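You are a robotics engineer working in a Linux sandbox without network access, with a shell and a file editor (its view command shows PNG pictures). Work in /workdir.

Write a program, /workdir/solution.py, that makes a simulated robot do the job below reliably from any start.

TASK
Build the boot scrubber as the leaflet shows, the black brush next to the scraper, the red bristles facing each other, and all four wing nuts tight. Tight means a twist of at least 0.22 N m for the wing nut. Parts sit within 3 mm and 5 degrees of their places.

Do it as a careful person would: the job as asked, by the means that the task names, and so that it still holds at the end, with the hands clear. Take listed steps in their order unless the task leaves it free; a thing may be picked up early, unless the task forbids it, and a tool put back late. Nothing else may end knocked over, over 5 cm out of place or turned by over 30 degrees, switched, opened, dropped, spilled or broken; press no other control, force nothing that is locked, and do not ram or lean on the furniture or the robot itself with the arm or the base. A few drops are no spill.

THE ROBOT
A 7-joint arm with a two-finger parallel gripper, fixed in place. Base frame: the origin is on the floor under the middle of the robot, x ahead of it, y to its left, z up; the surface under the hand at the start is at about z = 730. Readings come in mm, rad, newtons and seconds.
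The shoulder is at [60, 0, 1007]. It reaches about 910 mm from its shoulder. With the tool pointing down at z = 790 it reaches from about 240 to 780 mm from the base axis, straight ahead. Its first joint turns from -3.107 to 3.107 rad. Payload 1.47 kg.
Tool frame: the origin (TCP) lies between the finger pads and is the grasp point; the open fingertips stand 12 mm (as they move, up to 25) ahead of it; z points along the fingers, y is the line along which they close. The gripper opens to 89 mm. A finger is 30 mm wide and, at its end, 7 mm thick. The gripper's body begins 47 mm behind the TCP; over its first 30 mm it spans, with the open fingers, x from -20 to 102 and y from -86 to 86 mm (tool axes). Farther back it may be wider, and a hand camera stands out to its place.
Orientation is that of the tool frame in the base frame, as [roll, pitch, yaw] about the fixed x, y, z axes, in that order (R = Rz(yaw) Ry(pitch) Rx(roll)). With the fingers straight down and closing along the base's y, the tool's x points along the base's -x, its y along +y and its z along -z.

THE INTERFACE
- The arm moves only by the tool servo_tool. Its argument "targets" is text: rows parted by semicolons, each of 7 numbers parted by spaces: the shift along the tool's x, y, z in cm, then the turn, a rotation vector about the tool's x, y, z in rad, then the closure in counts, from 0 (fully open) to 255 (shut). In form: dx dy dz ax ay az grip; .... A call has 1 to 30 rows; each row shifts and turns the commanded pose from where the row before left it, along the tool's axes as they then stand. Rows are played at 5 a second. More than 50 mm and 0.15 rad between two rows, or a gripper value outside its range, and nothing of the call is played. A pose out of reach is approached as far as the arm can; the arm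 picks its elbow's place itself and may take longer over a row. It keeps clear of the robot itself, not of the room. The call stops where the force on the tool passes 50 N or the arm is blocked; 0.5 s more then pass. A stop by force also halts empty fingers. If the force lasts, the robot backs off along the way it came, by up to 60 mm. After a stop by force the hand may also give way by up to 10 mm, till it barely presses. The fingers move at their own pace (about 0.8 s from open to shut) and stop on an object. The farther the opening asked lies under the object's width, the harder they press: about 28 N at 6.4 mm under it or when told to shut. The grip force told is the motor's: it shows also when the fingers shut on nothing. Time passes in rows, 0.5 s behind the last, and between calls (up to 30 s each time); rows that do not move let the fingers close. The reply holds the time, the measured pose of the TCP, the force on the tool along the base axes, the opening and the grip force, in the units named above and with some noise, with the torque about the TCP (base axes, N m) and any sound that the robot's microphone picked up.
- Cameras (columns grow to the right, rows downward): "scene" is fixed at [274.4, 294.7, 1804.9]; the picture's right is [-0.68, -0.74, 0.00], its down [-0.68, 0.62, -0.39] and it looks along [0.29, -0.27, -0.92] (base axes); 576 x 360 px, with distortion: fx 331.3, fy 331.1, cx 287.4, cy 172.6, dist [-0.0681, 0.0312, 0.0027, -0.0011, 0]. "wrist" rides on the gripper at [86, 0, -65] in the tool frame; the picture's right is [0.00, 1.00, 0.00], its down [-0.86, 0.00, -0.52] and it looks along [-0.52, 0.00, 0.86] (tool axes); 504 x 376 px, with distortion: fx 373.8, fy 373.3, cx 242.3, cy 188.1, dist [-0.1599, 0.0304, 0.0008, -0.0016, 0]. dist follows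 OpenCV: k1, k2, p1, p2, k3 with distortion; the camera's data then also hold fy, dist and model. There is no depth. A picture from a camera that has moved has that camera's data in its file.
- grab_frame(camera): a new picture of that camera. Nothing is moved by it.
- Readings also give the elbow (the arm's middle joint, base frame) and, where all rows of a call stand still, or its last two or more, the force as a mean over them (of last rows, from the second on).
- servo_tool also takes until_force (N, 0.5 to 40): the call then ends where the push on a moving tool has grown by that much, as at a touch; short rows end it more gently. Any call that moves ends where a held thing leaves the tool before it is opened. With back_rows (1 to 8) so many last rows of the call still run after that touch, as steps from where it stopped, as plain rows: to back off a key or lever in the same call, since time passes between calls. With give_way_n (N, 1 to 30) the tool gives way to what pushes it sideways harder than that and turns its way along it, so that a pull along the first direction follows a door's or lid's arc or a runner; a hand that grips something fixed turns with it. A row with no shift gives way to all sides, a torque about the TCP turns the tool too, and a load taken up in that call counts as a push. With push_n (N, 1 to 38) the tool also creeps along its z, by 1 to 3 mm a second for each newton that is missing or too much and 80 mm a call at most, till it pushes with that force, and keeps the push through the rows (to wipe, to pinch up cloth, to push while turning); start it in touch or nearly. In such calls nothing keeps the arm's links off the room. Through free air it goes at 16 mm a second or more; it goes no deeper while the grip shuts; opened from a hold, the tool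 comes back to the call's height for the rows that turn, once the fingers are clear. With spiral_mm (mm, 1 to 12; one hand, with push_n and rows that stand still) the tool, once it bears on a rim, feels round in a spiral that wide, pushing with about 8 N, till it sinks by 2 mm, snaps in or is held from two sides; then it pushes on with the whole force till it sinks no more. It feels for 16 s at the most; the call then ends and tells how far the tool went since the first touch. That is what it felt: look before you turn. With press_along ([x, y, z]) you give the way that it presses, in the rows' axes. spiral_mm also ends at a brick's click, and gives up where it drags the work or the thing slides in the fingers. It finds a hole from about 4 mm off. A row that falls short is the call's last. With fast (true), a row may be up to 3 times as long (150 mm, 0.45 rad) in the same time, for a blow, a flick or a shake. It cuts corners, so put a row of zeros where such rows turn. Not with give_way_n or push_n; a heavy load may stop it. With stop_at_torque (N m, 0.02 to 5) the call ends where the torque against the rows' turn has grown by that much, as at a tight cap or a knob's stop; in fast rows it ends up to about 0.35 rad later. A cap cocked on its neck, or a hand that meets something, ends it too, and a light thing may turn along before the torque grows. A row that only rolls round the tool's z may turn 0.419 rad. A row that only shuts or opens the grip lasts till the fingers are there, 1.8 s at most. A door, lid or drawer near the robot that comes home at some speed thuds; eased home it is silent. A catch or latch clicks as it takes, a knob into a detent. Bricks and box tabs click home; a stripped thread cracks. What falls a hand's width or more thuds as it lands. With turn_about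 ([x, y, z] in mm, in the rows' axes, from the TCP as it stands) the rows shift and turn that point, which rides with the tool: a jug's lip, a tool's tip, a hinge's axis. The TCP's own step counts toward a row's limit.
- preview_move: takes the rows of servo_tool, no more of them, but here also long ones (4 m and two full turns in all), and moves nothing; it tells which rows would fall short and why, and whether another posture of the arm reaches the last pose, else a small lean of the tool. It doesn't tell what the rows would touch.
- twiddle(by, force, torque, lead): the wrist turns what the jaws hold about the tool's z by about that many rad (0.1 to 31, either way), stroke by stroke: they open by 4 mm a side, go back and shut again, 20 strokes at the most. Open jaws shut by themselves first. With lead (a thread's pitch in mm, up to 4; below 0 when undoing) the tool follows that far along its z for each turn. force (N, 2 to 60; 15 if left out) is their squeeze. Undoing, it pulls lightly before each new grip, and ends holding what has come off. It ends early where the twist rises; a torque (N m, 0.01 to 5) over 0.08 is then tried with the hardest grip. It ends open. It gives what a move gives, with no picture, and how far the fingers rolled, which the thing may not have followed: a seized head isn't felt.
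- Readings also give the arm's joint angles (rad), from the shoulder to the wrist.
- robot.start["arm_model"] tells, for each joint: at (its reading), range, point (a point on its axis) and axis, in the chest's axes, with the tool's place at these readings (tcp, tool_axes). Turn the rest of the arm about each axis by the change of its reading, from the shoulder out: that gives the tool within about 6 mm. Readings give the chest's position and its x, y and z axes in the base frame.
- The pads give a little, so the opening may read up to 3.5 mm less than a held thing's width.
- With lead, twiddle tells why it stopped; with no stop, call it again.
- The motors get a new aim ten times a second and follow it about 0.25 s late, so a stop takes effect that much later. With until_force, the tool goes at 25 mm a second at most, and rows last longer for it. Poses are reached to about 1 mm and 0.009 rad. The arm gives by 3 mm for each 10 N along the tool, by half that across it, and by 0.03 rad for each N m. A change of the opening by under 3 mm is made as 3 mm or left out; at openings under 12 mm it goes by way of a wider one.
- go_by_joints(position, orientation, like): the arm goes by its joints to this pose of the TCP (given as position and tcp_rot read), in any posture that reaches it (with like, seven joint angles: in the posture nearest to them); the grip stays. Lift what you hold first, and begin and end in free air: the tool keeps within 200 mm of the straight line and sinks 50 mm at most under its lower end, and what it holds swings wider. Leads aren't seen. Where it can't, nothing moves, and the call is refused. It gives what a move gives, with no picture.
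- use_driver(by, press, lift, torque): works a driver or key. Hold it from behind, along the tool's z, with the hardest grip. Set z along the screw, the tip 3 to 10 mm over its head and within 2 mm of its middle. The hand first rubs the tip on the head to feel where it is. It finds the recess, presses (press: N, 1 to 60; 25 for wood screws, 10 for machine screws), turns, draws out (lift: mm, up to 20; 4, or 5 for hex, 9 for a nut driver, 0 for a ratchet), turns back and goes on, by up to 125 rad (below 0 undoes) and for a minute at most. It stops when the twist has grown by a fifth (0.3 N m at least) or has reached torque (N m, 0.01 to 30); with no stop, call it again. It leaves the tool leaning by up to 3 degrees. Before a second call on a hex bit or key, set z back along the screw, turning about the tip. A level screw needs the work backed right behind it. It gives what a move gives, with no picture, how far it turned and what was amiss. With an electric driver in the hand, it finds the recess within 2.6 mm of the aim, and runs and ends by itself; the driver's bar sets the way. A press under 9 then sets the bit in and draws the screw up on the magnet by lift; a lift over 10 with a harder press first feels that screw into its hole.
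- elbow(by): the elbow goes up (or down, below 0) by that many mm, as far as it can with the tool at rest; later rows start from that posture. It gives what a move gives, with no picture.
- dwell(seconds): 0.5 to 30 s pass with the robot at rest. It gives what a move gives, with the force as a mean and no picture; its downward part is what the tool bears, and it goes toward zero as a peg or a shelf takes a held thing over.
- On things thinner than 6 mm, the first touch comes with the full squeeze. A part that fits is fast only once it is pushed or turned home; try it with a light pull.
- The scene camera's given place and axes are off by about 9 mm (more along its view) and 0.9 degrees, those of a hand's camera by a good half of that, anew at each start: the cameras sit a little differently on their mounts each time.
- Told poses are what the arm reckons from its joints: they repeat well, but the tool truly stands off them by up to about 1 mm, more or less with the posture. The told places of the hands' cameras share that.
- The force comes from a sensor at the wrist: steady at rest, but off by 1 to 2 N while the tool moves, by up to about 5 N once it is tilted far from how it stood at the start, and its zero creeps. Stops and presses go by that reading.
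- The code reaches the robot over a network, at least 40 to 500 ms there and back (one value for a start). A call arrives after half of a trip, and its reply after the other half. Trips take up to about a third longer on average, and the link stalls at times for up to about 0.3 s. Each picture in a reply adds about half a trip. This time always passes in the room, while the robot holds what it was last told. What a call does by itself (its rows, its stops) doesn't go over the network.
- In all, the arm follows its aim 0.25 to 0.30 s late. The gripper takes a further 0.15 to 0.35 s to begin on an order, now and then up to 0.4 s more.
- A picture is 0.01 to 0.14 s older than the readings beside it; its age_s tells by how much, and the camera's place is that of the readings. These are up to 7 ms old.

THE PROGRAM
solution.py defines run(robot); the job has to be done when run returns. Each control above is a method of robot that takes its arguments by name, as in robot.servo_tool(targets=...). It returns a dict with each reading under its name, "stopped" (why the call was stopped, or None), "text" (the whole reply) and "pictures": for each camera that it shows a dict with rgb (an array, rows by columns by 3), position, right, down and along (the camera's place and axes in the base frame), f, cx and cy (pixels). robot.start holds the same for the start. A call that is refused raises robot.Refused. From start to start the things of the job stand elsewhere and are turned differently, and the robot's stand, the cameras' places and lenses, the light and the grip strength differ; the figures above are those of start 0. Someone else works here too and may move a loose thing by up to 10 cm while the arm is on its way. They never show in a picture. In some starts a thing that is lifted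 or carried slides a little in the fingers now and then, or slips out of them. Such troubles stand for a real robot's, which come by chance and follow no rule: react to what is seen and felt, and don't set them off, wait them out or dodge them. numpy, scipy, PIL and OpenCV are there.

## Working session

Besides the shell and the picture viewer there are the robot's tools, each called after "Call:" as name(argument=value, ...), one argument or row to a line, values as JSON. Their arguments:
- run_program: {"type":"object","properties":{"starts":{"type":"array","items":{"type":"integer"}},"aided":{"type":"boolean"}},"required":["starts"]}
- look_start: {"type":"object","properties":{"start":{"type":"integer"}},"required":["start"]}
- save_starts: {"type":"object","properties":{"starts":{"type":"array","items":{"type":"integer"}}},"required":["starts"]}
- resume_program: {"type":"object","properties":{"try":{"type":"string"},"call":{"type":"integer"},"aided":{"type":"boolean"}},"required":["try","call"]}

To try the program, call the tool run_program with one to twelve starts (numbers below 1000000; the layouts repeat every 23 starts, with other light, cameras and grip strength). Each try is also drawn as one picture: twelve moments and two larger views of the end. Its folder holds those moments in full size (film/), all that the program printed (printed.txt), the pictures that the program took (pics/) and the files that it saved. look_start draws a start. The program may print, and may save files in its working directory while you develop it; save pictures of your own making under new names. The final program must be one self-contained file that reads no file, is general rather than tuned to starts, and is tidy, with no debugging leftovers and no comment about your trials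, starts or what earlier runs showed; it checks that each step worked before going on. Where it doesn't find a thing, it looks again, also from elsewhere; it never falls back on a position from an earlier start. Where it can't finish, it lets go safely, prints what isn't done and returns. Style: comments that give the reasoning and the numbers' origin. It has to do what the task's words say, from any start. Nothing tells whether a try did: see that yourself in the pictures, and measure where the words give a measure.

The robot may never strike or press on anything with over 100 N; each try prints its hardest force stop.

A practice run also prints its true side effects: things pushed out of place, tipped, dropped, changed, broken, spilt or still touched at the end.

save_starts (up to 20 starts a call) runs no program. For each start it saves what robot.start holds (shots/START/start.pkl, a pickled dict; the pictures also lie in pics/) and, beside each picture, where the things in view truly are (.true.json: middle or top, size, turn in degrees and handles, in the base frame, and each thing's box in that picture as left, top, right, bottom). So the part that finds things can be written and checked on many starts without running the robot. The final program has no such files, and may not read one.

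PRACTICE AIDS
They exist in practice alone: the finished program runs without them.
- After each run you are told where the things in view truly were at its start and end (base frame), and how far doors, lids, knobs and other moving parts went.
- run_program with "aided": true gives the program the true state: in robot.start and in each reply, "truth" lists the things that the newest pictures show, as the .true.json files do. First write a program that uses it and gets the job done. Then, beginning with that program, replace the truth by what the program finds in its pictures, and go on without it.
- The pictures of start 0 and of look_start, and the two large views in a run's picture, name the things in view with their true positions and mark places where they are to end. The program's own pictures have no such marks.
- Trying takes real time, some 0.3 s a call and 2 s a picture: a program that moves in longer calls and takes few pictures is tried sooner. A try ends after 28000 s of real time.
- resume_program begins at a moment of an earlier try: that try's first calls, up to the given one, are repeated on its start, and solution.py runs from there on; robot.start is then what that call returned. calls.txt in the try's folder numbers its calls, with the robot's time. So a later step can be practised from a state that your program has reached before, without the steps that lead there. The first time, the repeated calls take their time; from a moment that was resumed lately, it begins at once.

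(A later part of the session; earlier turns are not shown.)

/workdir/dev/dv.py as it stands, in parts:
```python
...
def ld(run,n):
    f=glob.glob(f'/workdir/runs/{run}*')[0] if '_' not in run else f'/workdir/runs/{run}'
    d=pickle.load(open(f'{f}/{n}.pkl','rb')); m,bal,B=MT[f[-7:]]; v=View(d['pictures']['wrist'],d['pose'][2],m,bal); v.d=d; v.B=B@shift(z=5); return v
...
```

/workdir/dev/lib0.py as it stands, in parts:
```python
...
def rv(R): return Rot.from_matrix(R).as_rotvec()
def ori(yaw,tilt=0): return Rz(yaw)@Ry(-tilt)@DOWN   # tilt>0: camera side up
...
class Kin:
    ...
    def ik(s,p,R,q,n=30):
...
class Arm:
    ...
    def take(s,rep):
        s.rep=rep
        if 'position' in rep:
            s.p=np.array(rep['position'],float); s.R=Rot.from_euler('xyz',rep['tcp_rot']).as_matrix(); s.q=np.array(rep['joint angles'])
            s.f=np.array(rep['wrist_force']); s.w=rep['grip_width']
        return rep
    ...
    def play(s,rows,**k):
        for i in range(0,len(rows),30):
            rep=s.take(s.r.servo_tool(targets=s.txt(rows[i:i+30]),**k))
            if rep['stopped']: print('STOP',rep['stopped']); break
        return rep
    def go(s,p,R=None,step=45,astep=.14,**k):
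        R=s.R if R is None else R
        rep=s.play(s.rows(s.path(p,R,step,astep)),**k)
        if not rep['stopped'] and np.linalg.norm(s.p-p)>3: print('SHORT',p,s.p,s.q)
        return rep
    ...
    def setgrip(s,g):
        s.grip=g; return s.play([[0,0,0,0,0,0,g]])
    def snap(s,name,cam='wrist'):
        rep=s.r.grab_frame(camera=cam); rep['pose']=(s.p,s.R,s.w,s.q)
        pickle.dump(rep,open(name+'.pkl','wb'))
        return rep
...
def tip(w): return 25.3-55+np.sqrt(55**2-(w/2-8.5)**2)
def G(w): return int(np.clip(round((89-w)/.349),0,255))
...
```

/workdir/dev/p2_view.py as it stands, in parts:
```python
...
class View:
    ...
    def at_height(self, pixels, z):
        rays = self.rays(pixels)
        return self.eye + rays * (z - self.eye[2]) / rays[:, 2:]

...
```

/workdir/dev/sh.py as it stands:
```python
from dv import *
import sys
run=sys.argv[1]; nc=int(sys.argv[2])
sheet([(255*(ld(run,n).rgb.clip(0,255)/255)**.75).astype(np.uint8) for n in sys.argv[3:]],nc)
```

View /workdir/pics/t.png

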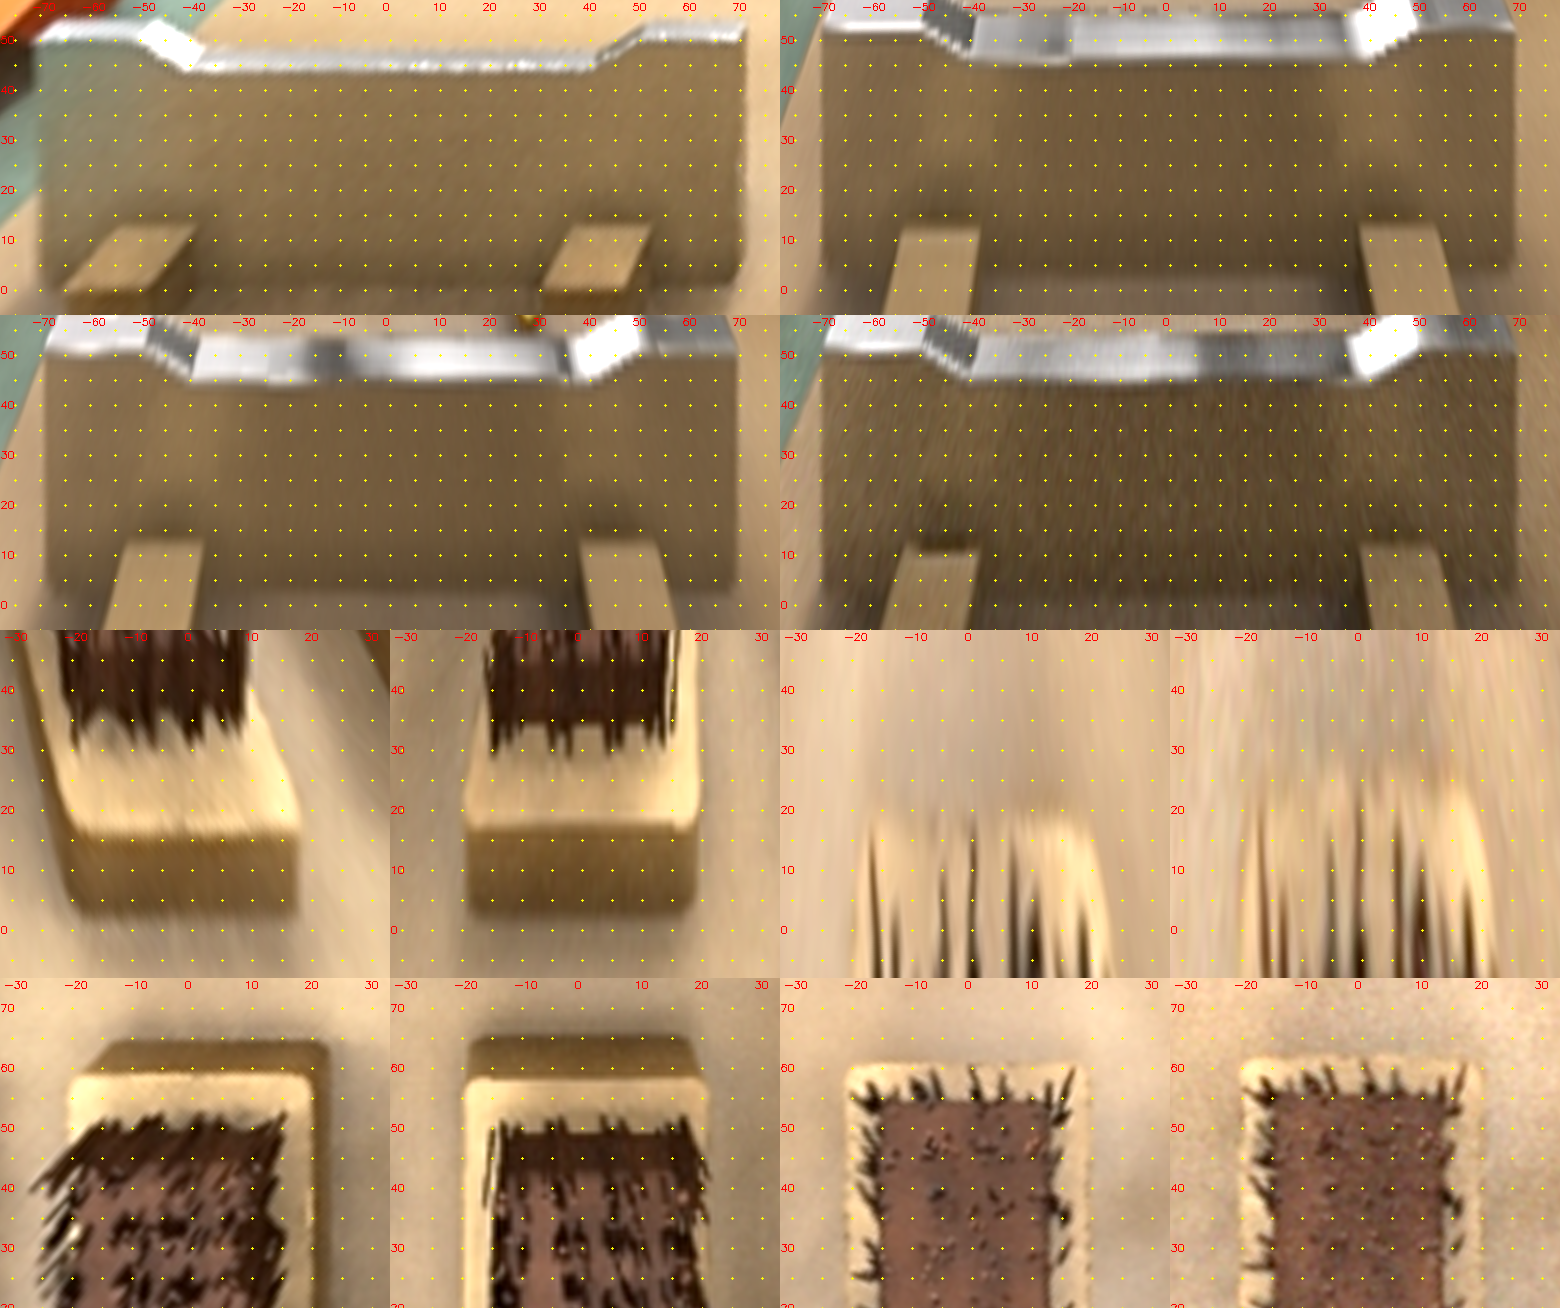

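```bash
cd /workdir
cat dev/lib0.py > solution.py && cat >> solution.py <<'E'
def run(robot):
    a=Arm(robot); log=open('log.txt','w')
    def L(*x): print(*x,file=log,flush=True)
    def gj(p,R):
        q,_=a.kin.ik(np.array(p,float),R,[0,.3,0,1.5,0,1.2,0])
        a.take(robot.go_by_joints(position=list(map(float,p)),orientation=list(Rot.from_matrix(R).as_euler('xyz')),like=list(q)))
    def w(d,n=1,still=0):
        d=a.R.T@np.array(d,float)/10; a.play([[*d,0,0,0,a.grip]]*n+[[0,0,0,0,0,0,a.grip]]*still)
    P=np.array([685,-10,830.]); R=ori(-90)
    gj(P,R); L('gj',a.p-P,rv(a.R@R.T)*1e3)
    for ax in (1,0):
        for sg,n in ((1,6),(-1,8)):
            for i in range(n):
                d=np.zeros(3); d[ax]=sg*.3; w(d); L(ax,sg,a.p-P,rv(a.R@R.T)*1e3,a.rep['clock'])
    for i in range(2): w([0,0,0]); L('still',a.p-P)
    for i in range(3):
        w([0,0,-10]); L('down',a.p-P,rv(a.R@R.T)*1e3)
    for i in range(3):
        w([0,0,10]); L('up',a.p-P,rv(a.R@R.T)*1e3)
    for d in ([0,5,0],[0,-5,0],[5,0,0],[-5,0,0],[0,2,0],[0,-2,0],[0,1,0],[0,-1,0]):
        p=a.p.copy(); w(d); L('step',d,a.p-p,end=' '); w([0,0,0],3); L(a.p-p)
    rng=np.random.default_rng(0)
    for k in range(4):
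        Q=P+rng.normal(size=3)*15
        for i in range(4):
            a.go(Q,R); L('conv',k,a.p-Q,rv(a.R@R.T)*1e3)
    L(a.rep['text'])
E
```

```text
(no output)
```

Call:
run_program(
  starts=[0],
)

```text
start 0: the program crashed; ended at 47 s after 38 calls; force stops 0; side effects: none; picture: runs/009_start0/film.png
truly, at the start (base frame, mm): black sole brush middle [802.0, -286.0, 760.0], turned 32.0 degrees; brown sole brush middle [706.0, -309.0, 760.0], turned -90.0 degrees; brown sole brush middle [634.0, -309.0, 760.0], turned -90.0 degrees; mud scraper middle [573.0, -309.0, 766.0], turned -90.0 degrees; side brush middle [698.0, 337.0, 758.0], turned -90.0 degrees; clamp strip middle [698.0, 163.0, 751.0], turned -90.0 degrees; side brush middle [698.0, 245.0, 758.0], turned -90.0 degrees; clamp strip middle [698.0, -181.0, 751.0], turned -90.0 degrees; spacer tube middle [552.0, 324.0, 759.0], turned -169.0 degrees; spacer tube middle [533.0, 290.0, 759.0], turned -90.0 degrees; spacer tube middle [524.0, 27.0, 759.0], turned -95.0 degrees; spacer tube middle [571.0, 246.0, 759.0], turned -4.0 degrees; wing nut middle [432.0, -208.0, 738.0], turned 16.0 degrees; wing nut middle [483.0, -239.0, 739.0], turned 168.0 degrees; wing nut middle [449.0, -323.0, 738.0], turned 27.0 degrees; wing nut middle [467.0, -380.0, 738.0], turned -81.0 degrees
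truly, at the end (base frame, mm): black sole brush middle [802.0, -286.0, 760.0], turned 32.0 degrees; brown sole brush middle [706.0, -309.0, 760.0], turned -90.0 degrees; brown sole brush middle [634.0, -309.0, 760.0], turned -90.0 degrees; mud scraper middle [573.0, -309.0, 766.0], turned -90.0 degrees; side brush middle [698.0, 337.0, 758.0], turned -90.0 degrees; clamp strip middle [698.0, 163.0, 751.0], turned -90.0 degrees; side brush middle [698.0, 245.0, 758.0], turned -90.0 degrees; clamp strip middle [698.0, -181.0, 751.0], turned -90.0 degrees; spacer tube middle [552.0, 324.0, 759.0], turned -169.0 degrees; spacer tube middle [533.0, 290.0, 759.0], turned -90.0 degrees; spacer tube middle [524.0, 27.0, 759.0], turned -95.0 degrees; spacer tube middle [571.0, 246.0, 759.0], turned -4.0 degrees; wing nut middle [432.0, -208.0, 738.0], turned 16.0 degrees; scrubber base middle [673.0, -9.0, 788.0], turned -90.0 degrees; boot scrubber job board middle [653.0, -9.0, 742.0], turned -90.0 degrees; boot scrubber leaflet middle [928.0, 259.0, 863.0], turned -90.0 degrees
Traceback (most recent call last):
  File "solution.py", line 106, in run
    p=a.p.copy(); w(d); L('step',d,a.p-p,end=' '); w([0,0,0],3); L(a.p-p)
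                        ~^^^^^^^^^^^^^^^^^^^^^^^^
TypeError: run.<locals>.L() got an unexpected keyword argument 'end'
```

```bash
cd /workdir && cat $(ls -d runs/* | tail -1)/log.txt
```

```text
gj [-0.4  0.9 -0.9] [-0.    0.59  3.8 ]
1 1 [ 0.1 -0.2  0.3] [ 2.   -1.59 -0.21] 3.3
1 1 [-0.3  0.6  0.6] [ 2.   -1.59 -0.21] 4.5
1 1 [-0.3  0.5  0.6] [ 2.   -1.59 -0.21] 5.7
1 1 [0.3 1.3 0.2] [ 2.   -1.59 -0.21] 6.8
1 1 [0.3 1.2 0.3] [ 2.   -1.59 -0.21] 8.0
1 1 [0.3 1.2 0.2] [ 2.   -1.59 -0.21] 9.2
1 -1 [0.3 1.2 0.2] [ 2.   -1.59 -0.21] 10.3
1 -1 [0.3 1.2 0.2] [ 2.   -1.59 -0.21] 11.6
1 -1 [0.3 1.2 0.2] [ 2.   -1.59 -0.21] 12.8
1 -1 [0.3 1.2 0.2] [ 2.   -1.59 -0.21] 14.1
1 -1 [-0.4  0.4  0.5] [ 2.   -1.59 -0.21] 15.3
1 -1 [ 0.1 -0.2  0.2] [ 2.   -1.59 -0.21] 16.6
1 -1 [ 0.2 -0.1  0.2] [ 2.   -1.59 -0.21] 17.7
1 -1 [ 0.2 -0.1  0.2] [ 2.   -1.59 -0.21] 18.9
0 1 [ 0.2 -0.1  0.2] [ 2.   -1.59 -0.21] 20.0
0 1 [ 0.2 -0.1  0.2] [ 2.   -1.59 -0.21] 21.2
0 1 [ 1.1 -1.   0.5] [ 2.   -1.59 -0.21] 22.4
0 1 [ 1.1 -0.9  0.5] [ 2.   -1.59 -0.21] 23.8
0 1 [ 1.1 -0.9  0.5] [ 2.   -1.59 -0.21] 24.9
0 1 [ 1.6 -0.1  0.3] [-0.   -1.59 -0.2 ] 26.1
0 -1 [ 1.6 -0.2  0.2] [ 2.   -1.59 -0.21] 27.3
0 -1 [ 0.9 -0.9  0.2] [ 2.   -1.59 -0.21] 28.5
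0 -1 [ 0.9 -0.7  0.2] [ 2.   -1.59 -0.21] 29.8
0 -1 [ 0.9 -0.7  0.2] [ 2.   -1.59 -0.21] 31.1
0 -1 [0.5 0.2 0.3] [ 2.   -1.59 -0.21] 32.2
0 -1 [0.5 0.1 0.3] [ 2.   -1.59 -0.21] 33.4
0 -1 [-0.4 -1.2  0.4] [ 2.   -1.59 -0.21] 34.6
0 -1 [-0.4 -1.1  0.4] [ 2.   -1.59 -0.21] 35.9
still [-0.4 -1.1  0.4]
still [-0.4 -1.   0.4]
down [-0.6  0.  -9.8] [-0.   -3.59 -0.2 ]
down [ -0.9  -1.1 -19.8] [-0.   -3.59 -0.2 ]
down [ -0.2  -1.1 -29.5] [-0.   -3.59 -0.2 ]
up [ -1.1  -0.8 -19.8] [-0.   -1.59 -0.2 ]
up [ -0.9  -0.7 -10. ] [-0.   -1.59 -0.2 ]
up [-0.7  0.  -0.3] [-0.   -3.59 -0.2 ]
```

```bash
cd /workdir && cat dev/lib0.py > solution.py && cat >> solution.py <<'E'
def run(robot):
    a=Arm(robot); log=open('log.txt','w')
    def L(*x): print(*x,file=log,flush=True)
    def gj(p,R):
        q,_=a.kin.ik(np.array(p,float),R,[0,.3,0,1.5,0,1.2,0])
        a.take(robot.go_by_joints(position=list(map(float,p)),orientation=list(Rot.from_matrix(R).as_euler('xyz')),like=list(q)))
    def w(d,n=1,still=0,**k):
        d=a.R.T@np.array(d,float)/10; return a.play([[*d,0,0,0,a.grip]]*n+[[0,0,0,0,0,0,a.grip]]*still,**k)
    def S(*x):
        L(*x,'p',a.p,'f',a.f,'t',a.rep['wrist_torque'],'w',a.w,a.rep['gripper_force'],a.rep['clock'],a.rep['stopped'],[l for l in a.rep['text'].split('\n') if l.split(':')[0] not in ('clock','position','tcp_rot','wrist_force','wrist_torque','grip_width','gripper_force','joint angles','elbow','chest position','chest axes',"joints allow a turn about the tool's z of")])
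    P=np.array([685,-10,830.]); R=ori(-90)
    gj(P,R); L('gj',a.p-P,rv(a.R@R.T)*1e3)
    n=0
    for ax,sg in ((1,1),(1,-1),(0,1)):
            for i in range(6):
                d=np.zeros(3); d[ax]=sg*.35; w(d); rep=a.snap('q%02d'%n); n+=1; L(ax,sg,a.p-P,np.array(rep['pictures']['wrist']['position']),list(a.q))
    # brown brush
    w([0,0,20],2); a.grip=G(58); a.go([634,-309,850],R); a.go([634,-309,790],R); S('pre'); a.snap('b0')
    a.go([634,-309,747+tip(40)],R,step=10); S('down'); a.setgrip(255); S('grip'); a.snap('b1')
    a.go([634,-309,890],R); a.snap('b2'); S('up'); a.go([685.5,-10,890],R); a.snap('b3'); a.go([685.5,-10,790],R); a.snap('b4'); S('hover')
    for dx,dy in ((0,0),(1,0),(-1,0),(0,1),(0,-1),(2,0)):
        a.go([685.5+dx,-10+dy,789],R); S('at',dx,dy); w([0,0,-1],10,until_force=4); S('ins'); a.go([685.5+dx,-10+dy,790],R)
    a.go([687,-8.5,789],R); w([0,0,-1],10,until_force=3); S('rim'); a.play([[0,0,0,0,0,0,a.grip]]*2,push_n=8,spiral_mm=4); S('spiral'); a.snap('b5')
    a.setgrip(G(47)); S('open'); a.go(a.p+[0,0,110],R); a.snap('b6')
    # scraper
    a.grip=G(25); a.go([573,-309,890],R); a.go([573,-309,830],R); a.snap('s0'); a.go([573,-309,766+tip(4)],R,step=10); a.setgrip(255); S('grip'); a.snap('s1')
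    a.go([573,-309,830],R,step=10); a.go([573,-309,900],R); a.snap('s2'); a.go([575.5,-10,900],R); a.snap('s3'); zt=778+25+tip(4)
    a.go([575.5,-10,zt+4],R); a.snap('s4')
    for dx,dy in ((0,0),(1,0),(-1,0),(0,1),(0,-1)):
        a.go([575.5+dx,-10+dy,zt+3],R); S('at',dx,dy); w([0,0,-1],9,until_force=4); S('ins'); a.go([575.5+dx,-10+dy,zt+4],R)
    a.go([577,-8.5,zt+3],R); w([0,0,-1],10,until_force=3); S('rim'); a.play([[0,0,0,0,0,0,a.grip]]*2,push_n=8,spiral_mm=4); S('spiral'); a.snap('s5')
    a.setgrip(G(20)); S('open'); a.go(a.p+[0,0,90],R); a.snap('s6')
    # tube
    R=ori(0); a.grip=G(40); a.go([524,27,890],R); a.go([524,27,830],R); a.snap('t0'); a.go([524,27,757+tip(20)],R,step=10); a.setgrip(255); S('grip'); a.snap('t1')
    a.go([524,27,900],R); a.snap('t2'); a.go([617.5,82,900],R); a.snap('t3'); zt=835+16+tip(20); a.go([617.5,82,zt+3],R); a.snap('t4'); w([0,0,-1],9,until_force=4); S('ins'); w([0,0,-5],14,until_force=6); S('ins'); a.setgrip(G(30)); a.go([617.5,82,900],R); a.snap('t5')
    # side brush
    a.grip=0; a.go([698,245,900],R); a.go([698,245,830],R); a.snap('r0'); a.go([698,245,755+tip(57)],R,step=10); a.setgrip(255); S('grip'); a.snap('r1')
    a.go([698,245,900],R); a.snap('r2'); a.go([685.5,69,900],R); a.snap('r3'); a.go([685.5,69,835+14+tip(55)+3],R); a.snap('r4'); w([0,0,-1],9,until_force=4); S('ins'); w([0,0,-4],12,until_force=6); S('ins'); a.snap('r5'); a.setgrip(G(70)); a.go([685.5,69,900],R); a.snap('r6')
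    # strip
    a.grip=G(45); a.go([698,163,900],R); a.go([698,163,830],R); a.snap('p0'); a.go([698,163,747+tip(28)],R,step=10); a.setgrip(255); S('grip'); a.snap('p1')
    a.go([698,163,890],R); a.snap('p2'); a.go([685.5,82,890],R); a.snap('p3'); a.go([685.5,82,835+3+tip(28)+3],R); a.snap('p4'); w([0,0,-1],9,until_force=4); S('ins'); w([0,0,-2],6,until_force=6); S('ins'); a.setgrip(G(40)); a.go([685.5,82,900],R); a.snap('p5')
E
```

```text
(no output)
```

Call:
run_program(
  starts=[0],
)

```text
start 0: the program ran to its end; ended at 242 s after 162 calls; force stops 0; side effects: none; picture: runs/010_start0/film.png
truly, at the start (base frame, mm): black sole brush middle [802.0, -286.0, 760.0], turned 32.0 degrees; brown sole brush middle [706.0, -309.0, 760.0], turned -90.0 degrees; brown sole brush middle [634.0, -309.0, 760.0], turned -90.0 degrees; mud scraper middle [573.0, -309.0, 766.0], turned -90.0 degrees; side brush middle [698.0, 337.0, 758.0], turned -90.0 degrees; clamp strip middle [698.0, 163.0, 751.0], turned -90.0 degrees; side brush middle [698.0, 245.0, 758.0], turned -90.0 degrees; clamp strip middle [698.0, -181.0, 751.0], turned -90.0 degrees; spacer tube middle [552.0, 324.0, 759.0], turned -169.0 degrees; spacer tube middle [533.0, 290.0, 759.0], turned -90.0 degrees; spacer tube middle [524.0, 27.0, 759.0], turned -95.0 degrees; spacer tube middle [571.0, 246.0, 759.0], turned -4.0 degrees; wing nut middle [432.0, -208.0, 738.0], turned 16.0 degrees; wing nut middle [483.0, -239.0, 739.0], turned 168.0 degrees; wing nut middle [449.0, -323.0, 738.0], turned 27.0 degrees; wing nut middle [467.0, -380.0, 738.0], turned -81.0 degrees
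truly, at the end (base frame, mm): black sole brush middle [802.0, -286.0, 760.0], turned 32.0 degrees; brown sole brush middle [706.0, -309.0, 760.0], turned -90.0 degrees; brown sole brush middle [685.0, -9.0, 767.0], turned -90.0 degrees; mud scraper middle [575.0, -9.0, 773.0], turned -90.0 degrees; side brush middle [698.0, 337.0, 758.0], turned -90.0 degrees; clamp strip middle [686.0, 82.0, 817.0], turned -90.0 degrees; side brush middle [685.0, 70.0, 798.0], turned -90.0 degrees; spacer tube middle [552.0, 324.0, 759.0], turned -170.0 degrees; spacer tube middle [533.0, 290.0, 759.0], turned -90.0 degrees; spacer tube middle [571.0, 246.0, 759.0], turned -4.0 degrees; wing nut middle [432.0, -208.0, 738.0], turned 16.0 degrees; scrubber base middle [673.0, -9.0, 788.0], turned -90.0 degrees; boot scrubber job board middle [653.0, -9.0, 742.0], turned -90.0 degrees; boot scrubber leaflet middle [928.0, 259.0, 863.0], turned -90.0 degrees
anged by as much as was asked; the commanded pose now lies on the row's line, as far along as the tool got
STOP stopped in row 6: the force on the tool changed by as much as was asked; the commanded pose now lies on the row's line, as far along as the tool got
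STOP stopped in row 10: the force on the tool changed by as much as was asked; the commanded pose now lies on the row's line, as far along as the tool got
STOP stopped in row 6: the force on the tool changed by as much as was asked; the commanded pose now lies on the row's line, as far along as the tool got
STOP stopped in row 4: the force on the tool changed by as much as was asked; the commanded pose now lies on the row's line, as far along as the tool got
STOP stopped in row 6: the force on the tool changed by as much as was asked; the commanded pose now lies on the row's line, as far along as the tool got
STOP stopped in row 5: the force on the tool changed by as much as was asked; the commanded pose now lies on the row's line, as far along as the tool got
STOP stopped in row 2: it sank and bears again, or is held from two sides; the commanded pose is now the measured one
STOP stopped in row 7: the force on the tool changed by as much as was asked; the commanded pose now lies on the row's line, as far along as the tool got
STOP stopped in row 7: the force on the tool changed by as much as was asked; the commanded pose now lies on the row's line, as far along as the tool got
STOP stopped in row 9: the force on the tool changed by as much as was asked; the commanded pose now lies on the row's line, as far along as the tool got
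STOP stopped in row 8: the force on the tool changed by as much as was asked; the commanded pose now lies on the row's line, as far along as the tool got
STOP stopped in row 7: the force on the tool changed by as much as was asked; the commanded pose now lies on the row's line, as far along as the tool got
STOP stopped in row 4: the force on the tool changed by as much as was asked; the commanded pose now lies on the row's line, as far along as the tool got
STOP stopped in row 2: it sank and bears again, or is held from two sides; the commanded pose is now the measured one
STOP stopped in row 4: the force on the tool changed by as much as was asked; the commanded pose now lies on the row's line, as far along as the tool got
STOP stopped in row 5: the force on the tool changed by as much as was asked; the commanded pose now lies on the row's line, as far along as the tool got
```

```bash
cd /workdir && cat $(ls -d runs/* | tail -1)/log.txt | sed 's/np.float64//g'
```

```text
gj [-0.4  0.9 -0.9] [-0.    0.59  3.8 ]
1 1 [ 0.1 -0.2  0.3] [686.1 -97.3 895.3] [(-0.028), (0.665), (0.014), (1.503), (-0.009), (0.972), (1.56)]
1 1 [-0.3  0.6  0.3] [685.3 -96.5 895.2] [(-0.026), (0.661), (0.014), (1.508), (-0.009), (0.97), (1.56)]
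1 1 [0.3 1.4 0.3] [685.9 -95.7 895.1] [(-0.024), (0.663), (0.014), (1.504), (-0.009), (0.972), (1.562)]
1 1 [0.3 1.3 0.3] [685.9 -95.6 895.1] [(-0.026), (0.663), (0.014), (1.504), (-0.009), (0.972), (1.562)]
1 1 [-0.7  2.1  0.5] [685.2 -95.2 895.1] [(-0.024), (0.661), (0.014), (1.508), (-0.009), (0.969), (1.562)]
1 1 [0.  3.1 0.2] [685.9 -94.6 895.1] [(-0.023), (0.663), (0.014), (1.504), (-0.01), (0.972), (1.564)]
1 -1 [0.1 2.9 0.2] [685.9 -94.6 895.1] [(-0.023), (0.663), (0.014), (1.504), (-0.01), (0.97), (1.564)]
1 -1 [0.2 1.6 0.2] [685.9 -95.9 895. ] [(-0.024), (0.663), (0.014), (1.504), (-0.009), (0.972), (1.562)]
1 -1 [0.2 1.6 0. ] [685.9 -95.8 895. ] [(-0.024), (0.665), (0.014), (1.504), (-0.009), (0.972), (1.562)]
1 -1 [0.2 1.6 0. ] [685.9 -95.8 895. ] [(-0.024), (0.665), (0.014), (1.504), (-0.009), (0.972), (1.562)]
1 -1 [-0.3  0.5  0.4] [685.4 -96.6 895. ] [(-0.026), (0.661), (0.014), (1.508), (-0.009), (0.97), (1.56)]
1 -1 [ 0.1 -0.2  0.4] [686.2 -97.2 894.9] [(-0.026), (0.665), (0.014), (1.503), (-0.009), (0.972), (1.559)]
0 1 [0.1 0.  0.4] [686.2 -97.2 894.9] [(-0.026), (0.665), (0.014), (1.503), (-0.009), (0.972), (1.559)]
0 1 [0.1 0.  0.4] [686.2 -97.2 894.9] [(-0.026), (0.665), (0.014), (1.503), (-0.009), (0.972), (1.559)]
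0 1 [0.9 0.  0.3] [686.7 -97.  895.2] [(-0.026), (0.667), (0.014), (1.499), (-0.009), (0.974), (1.559)]
0 1 [0.9 0.  0.4] [686.7 -97.  895.2] [(-0.026), (0.667), (0.014), (1.499), (-0.009), (0.974), (1.559)]
0 1 [2.5 0.2 0.5] [688.2 -97.3 895.1] [(-0.026), (0.672), (0.014), (1.491), (-0.009), (0.977), (1.559)]
0 1 [2.4 0.1 0.4] [688.2 -97.3 895.2] [(-0.026), (0.672), (0.014), (1.491), (-0.009), (0.977), (1.559)]
pre p [ 634.4 -307.   789.4] f [ 0.1 -0.1 -0.4] t [0.02, 0.02, 0.0] w 58.1 0.2 41.5 None []
down p [ 634.4 -309.4  770.9] f [ 0.2 -0.2 -0.2] t [0.03, 0.02, 0.0] w 58.1 0.0 43.7 None []
grip p [ 634.5 -309.4  771.3] f [ 0.3 -0.1  0.1] t [0.01, -0.02, 0.0] w 39.9 27.5 46.0 None ['mean force: [0.21, -0.16, -0.09]']
up p [ 634.1 -309.9  890.1] f [ 0.2  0.  -0.7] t [0.0, 0.04, -0.01] w 39.9 27.9 48.6 None []
hover p [685.8  -9.5 789.8] f [ 0.4 -0.1 -0.6] t [0.0, 0.04, -0.01] w 39.9 28.2 55.0 None []
at 0 0 p [685.2  -9.5 788.6] f [ 0.2 -0.1 -0.9] t [0.01, 0.03, 0.0] w 39.9 28.0 57.7 None []
ins p [685.3  -9.5 781.1] f [-0.4  0.  -0.1] t [0.01, -0.01, 0.0] w 39.9 27.9 60.9 stopped in row 10: the force on the tool changed by as much as was asked; the commanded pose now lies on the row's line, as far along as the tool got ["stopped in row 10: the force on the tool changed by as much as was asked; the commanded pose now lies on the row's line, as far along as the tool got"]
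at 1 0 p [686.4 -10.3 789.3] f [ 0.2 -0.1 -0.9] t [0.02, 0.04, 0.0] w 39.9 27.7 63.2 None []
ins p [687.2 -10.1 787.4] f [ 0.  -0.2  0. ] t [0.02, 0.01, 0.0] w 39.9 27.9 65.5 stopped in row 6: the force on the tool changed by as much as was asked; the commanded pose now lies on the row's line, as far along as the tool got ["stopped in row 6: the force on the tool changed by as much as was asked; the commanded pose now lies on the row's line, as far along as the tool got"]
at -1 0 p [685.   -9.4 789.5] f [ 0.3  0.  -1. ] t [0.0, 0.04, -0.01] w 39.9 27.9 67.8 None []
ins p [685.2  -9.6 781.3] f [ 0.  -0.1  0.1] t [0.02, 0.03, -0.01] w 39.9 27.9 71.2 stopped in row 10: the force on the tool changed by as much as was asked; the commanded pose now lies on the row's line, as far along as the tool got ["stopped in row 10: the force on the tool changed by as much as was asked; the commanded pose now lies on the row's line, as far along as the tool got"]
at 0 1 p [686.5  -8.6 790. ] f [ 0.4 -0.1 -0.7] t [0.03, 0.06, -0.01] w 39.9 28.1 73.7 None []
ins p [685.5  -8.8 785.8] f [-0.5  0.  -0.6] t [0.01, 0.03, 0.01] w 39.9 27.9 75.9 stopped in row 6: the force on the tool changed by as much as was asked; the commanded pose now lies on the row's line, as far along as the tool got ["stopped in row 6: the force on the tool changed by as much as was asked; the commanded pose now lies on the row's line, as far along as the tool got"]
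at 0 -1 p [686.3 -10.9 789.7] f [ 0.2  0.  -1.2] t [0.01, 0.04, -0.01] w 39.9 28.0 78.3 None []
ins p [686.5 -11.4 787.7] f [-0.1  0.2  0. ] t [-0.04, 0.02, -0.02] w 39.9 27.7 80.1 stopped in row 4: the force on the tool changed by as much as was asked; the commanded pose now lies on the row's line, as far along as the tool got ["stopped in row 4: the force on the tool changed by as much as was asked; the commanded pose now lies on the row's line, as far along as the tool got"]
at 2 0 p [688.   -9.4 789.3] f [ 0.1  0.  -1.2] t [0.01, 0.03, -0.01] w 39.9 28.2 82.5 None []
ins p [688.6  -9.5 787.4] f [0.  0.2 0.2] t [0.01, 0.02, -0.01] w 39.9 28.0 84.8 stopped in row 6: the force on the tool changed by as much as was asked; the commanded pose now lies on the row's line, as far along as the tool got ["stopped in row 6: the force on the tool changed by as much as was asked; the commanded pose now lies on the row's line, as far along as the tool got"]
rim p [687.6  -8.2 787.4] f [ 0.  -0.1  0. ] t [0.05, 0.03, 0.01] w 39.9 27.7 89.2 stopped in row 5: the force on the tool changed by as much as was asked; the commanded pose now lies on the row's line, as far along as the tool got ["stopped in row 5: the force on the tool changed by as much as was asked; the commanded pose now lies on the row's line, as far along as the tool got"]
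spiral p [684.7  -8.7 781.3] f [ 0.2 -0.3  0.2] t [0.01, 0.01, 0.0] w 39.9 27.7 94.8 stopped in row 2: it sank and bears again, or is held from two sides; the commanded pose is now the measured one ['mean force: [-0.71, -0.5, 5.86]', 'the tool went since the first touch: [-3.9, -0.6, -6.0]', 'stopped in row 2: it sank and bears again, or is held from two sides; the commanded pose is now the measured one']
open p [684.7  -8.7 781.3] f [ 0.1 -0.2 -0.3] t [0.03, 0.02, 0.0] w 47.2 0.0 97.1 None ['mean force: [0.07, -0.06, -0.14]']
grip p [ 572.7 -308.   791.3] f [ 0.5  0.  -0.1] t [0.0, 0.06, 0.04] w 4.0 26.0 110.2 None ['mean force: [0.36, 0.14, -0.09]']
at 0 0 p [575.5 -10.6 830. ] f [ 0.4 -0.1 -2. ] t [0.02, 0.06, -0.01] w 4.0 26.0 121.2 None []
ins p [575.7  -9.6 826.7] f [ 0.1  0.7 -1.8] t [0.0, 0.05, -0.02] w 4.0 25.6 123.6 stopped in row 7: the force on the tool changed by as much as was asked; the commanded pose now lies on the row's line, as far along as the tool got ["stopped in row 7: the force on the tool changed by as much as was asked; the commanded pose now lies on the row's line, as far along as the tool got"]
at 1 0 p [576.6 -10.3 830.8] f [ 0.2 -0.1 -2.4] t [0.02, 0.03, -0.01] w 4.0 25.8 126.0 None []
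ins p [576.9 -10.3 828.5] f [ 0.   0.1 -1.8] t [0.0, 0.03, 0.0] w 4.0 25.8 128.3 stopped in row 7: the force on the tool changed by as much as was asked; the commanded pose now lies on the row's line, as far along as the tool got ["stopped in row 7: the force on the tool changed by as much as was asked; the commanded pose now lies on the row's line, as far along as the tool got"]
at -1 0 p [574.6  -9.7 832. ] f [ 0.4  0.1 -2.1] t [-0.01, 0.06, -0.01] w 4.0 26.0 130.7 None []
ins p [574.5  -9.  825.9] f [ 0.3  0.6 -2.1] t [0.01, 0.03, 0.0] w 4.0 25.4 133.6 stopped in row 9: the force on the tool changed by as much as was asked; the commanded pose now lies on the row's line, as far along as the tool got ["stopped in row 9: the force on the tool changed by as much as was asked; the commanded pose now lies on the row's line, as far along as the tool got"]
at 0 1 p [575.8  -9.1 830.9] f [ 0.  -0.1 -2.1] t [0.02, 0.0, -0.01] w 4.0 25.4 136.2 None []
ins p [575.4  -8.5 824.9] f [ 0.  -0.1 -2.1] t [0.08, 0.02, -0.01] w 4.0 25.9 138.8 stopped in row 8: the force on the tool changed by as much as was asked; the commanded pose now lies on the row's line, as far along as the tool got ["stopped in row 8: the force on the tool changed by as much as was asked; the commanded pose now lies on the row's line, as far along as the tool got"]
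at 0 -1 p [575.9 -11.4 831.3] f [ 0.1 -0.2 -2.1] t [0.02, 0.02, -0.01] w 4.0 26.2 141.3 None []
ins p [576.4 -11.3 828.2] f [ 0.2  0.  -2.2] t [0.0, 0.04, -0.01] w 4.0 26.2 143.7 stopped in row 7: the force on the tool changed by as much as was asked; the commanded pose now lies on the row's line, as far along as the tool got ["stopped in row 7: the force on the tool changed by as much as was asked; the commanded pose now lies on the row's line, as far along as the tool got"]
rim p [577.2  -8.3 828.3] f [ 0.2  0.  -2.2] t [0.0, 0.03, -0.01] w 4.0 25.2 148.2 stopped in row 4: the force on the tool changed by as much as was asked; the commanded pose now lies on the row's line, as far along as the tool got ["stopped in row 4: the force on the tool changed by as much as was asked; the commanded pose now lies on the row's line, as far along as the tool got"]
spiral p [574.8  -8.2 798.2] f [ 0.3 -0.1 -2.1] t [0.02, 0.05, -0.01] w 4.0 26.5 157.0 stopped in row 2: it sank and bears again, or is held from two sides; the commanded pose is now the measured one ['mean force: [-0.19, -0.13, 3.71]', 'the tool went since the first touch: [-4.0, 0.2, -30.2]', 'stopped in row 2: it sank and bears again, or is held from two sides; the commanded pose is now the measured one']
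open p [575.   -8.2 798.2] f [ 0.1 -0.3 -0.2] t [0.04, 0.02, 0.0] w 20.1 0.0 159.3 None ['mean force: [0.02, -0.13, -0.48]']
grip p [524.1  27.2 781.6] f [ 0.1  0.  -0.1] t [-0.01, 0.02, -0.01] w 20.1 28.1 170.7 None ['mean force: [0.09, 0.0, -0.16]']
ins p [617.7  82.3 870.2] f [-0.1  0.1 -0.4] t [0.0, 0.01, -0.01] w 20.1 27.7 181.0 None []
ins p [617.5  82.3 859. ] f [ 0.2 -0.1 -0.4] t [0.02, 0.04, 0.0] w 20.1 27.5 182.8 stopped in row 4: the force on the tool changed by as much as was asked; the commanded pose now lies on the row's line, as far along as the tool got ["stopped in row 4: the force on the tool changed by as much as was asked; the commanded pose now lies on the row's line, as far along as the tool got"]
grip p [697.8 245.9 776.7] f [-0.3 -0.5  0.9] t [-0.02, 0.06, 0.01] w 57.1 27.7 196.6 None ['mean force: [0.16, 0.0, -0.24]']
ins p [686.1  69.1 866.4] f [ 0.2 -0.2 -1.8] t [0.03, 0.03, -0.01] w 56.8 27.8 208.6 None []
ins p [685.9  69.5 854.6] f [-0.4 -0.2 -0.3] t [0.02, -0.01, 0.0] w 56.8 27.5 210.6 stopped in row 5: the force on the tool changed by as much as was asked; the commanded pose now lies on the row's line, as far along as the tool got ["stopped in row 5: the force on the tool changed by as much as was asked; the commanded pose now lies on the row's line, as far along as the tool got"]
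grip p [697.3 163.2 772.2] f [ 0.4 -0.1  0.2] t [-0.03, 0.09, 0.01] w 28.1 27.7 223.4 None ['mean force: [0.41, 0.0, 0.09]']
ins p [685.4  81.6 857.2] f [-0.2 -0.1 -1.4] t [0.02, -0.02, 0.0] w 28.1 27.8 235.4 None []
ins p [684.8  81.7 845.1] f [ 0.5  0.1 -1.5] t [-0.02, 0.06, 0.0] w 28.1 28.1 238.3 None []
```

```bash
cd /workdir/dev && python3 - <<'E'
from dv import *
V=[ld('010',f'q{i:02d}') for i in range(18)]
v0=V[0]; g0=cv2.cvtColor(v0.rgb.clip(0,255).astype(np.uint8),cv2.COLOR_RGB2GRAY)
m=np.zeros_like(g0); m[10:250,20:480]=1
pts=cv2.goodFeaturesToTrack(g0,60,.02,12,mask=m); P=v0.at_height(pts[:,0],v0.B[2,3]+6)
for v in V:
    g=cv2.cvtColor(v.rgb.clip(0,255).astype(np.uint8),cv2.COLOR_RGB2GRAY)
    p,st,_=cv2.calcOpticalFlowPyrLK(g0,g,pts,None,winSize=(25,25)); Q=v.at_height(p[:,0],v0.B[2,3]+6)
    tcp=v.tool[:3,3]-v0.tool[:3,3]
    print('told',tcp,'reading',v.d['pose'][0]-v0.d['pose'][0],'apparent world shift',np.median(Q-P,0))
E
python3 sh.py 010 4 b0 b2 b3 b4 s0 s2 s3 s4 t0 t2 t3 t4 r0 r2 r3 r4 p0 p2 p3 p4
```

```text
told [0. 0. 0.] reading [0. 0. 0.] apparent world shift [0. 0. 0.]
told [-0.82  0.78 -0.13] reading [-0.4  0.8  0. ] apparent world shift [-0.41 -0.02  0.  ]
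told [-0.24  1.58 -0.23] reading [0.2 1.6 0. ] apparent world shift [-0.47  0.14  0.  ]
told [-0.24  1.68 -0.23] reading [0.2 1.5 0. ] apparent world shift [-0.49  0.21  0.  ]
told [-0.91  2.09 -0.21] reading [-0.8  2.3  0.2] apparent world shift [-0.46  0.    0.  ]
told [-0.21  2.68 -0.22] reading [-0.1  3.3 -0.1] apparent world shift [-0.3  -0.02  0.  ]
told [-0.21  2.68 -0.22] reading [ 0.   3.1 -0.1] apparent world shift [-0.35 -0.04  0.  ]
told [-0.22  1.41 -0.29] reading [ 0.1  1.8 -0.1] apparent world shift [-0.43 -0.05  0.  ]
told [-0.23  1.51 -0.29] reading [ 0.1  1.8 -0.3] apparent world shift [-0.36 -0.02  0.  ]
told [-0.23  1.51 -0.29] reading [ 0.1  1.8 -0.3] apparent world shift [-0.46 -0.    0.  ]
told [-0.73  0.69 -0.31] reading [-0.4  0.7  0.1] apparent world shift [-0.4  -0.18  0.  ]
told [ 0.06  0.09 -0.42] reading [0.  0.  0.1] apparent world shift [-0.28 -0.2   0.  ]
told [ 0.06  0.08 -0.42] reading [0.  0.2 0.1] apparent world shift [-0.24 -0.24  0.  ]
told [ 0.06  0.08 -0.42] reading [0.  0.2 0.1] apparent world shift [-0.25 -0.24  0.  ]
told [ 0.57  0.28 -0.12] reading [0.8 0.2 0. ] apparent world shift [-0.31  0.01  0.  ]
told [ 0.57  0.28 -0.12] reading [0.8 0.2 0.1] apparent world shift [-0.3   0.03  0.  ]
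told [ 2.06 -0.02 -0.22] reading [2.4 0.4 0.2] apparent world shift [-0.22 -0.37  0.  ]
told [ 2.07 -0.02 -0.12] reading [2.3 0.3 0.1] apparent world shift [-0.17 -0.32  0.  ]
```

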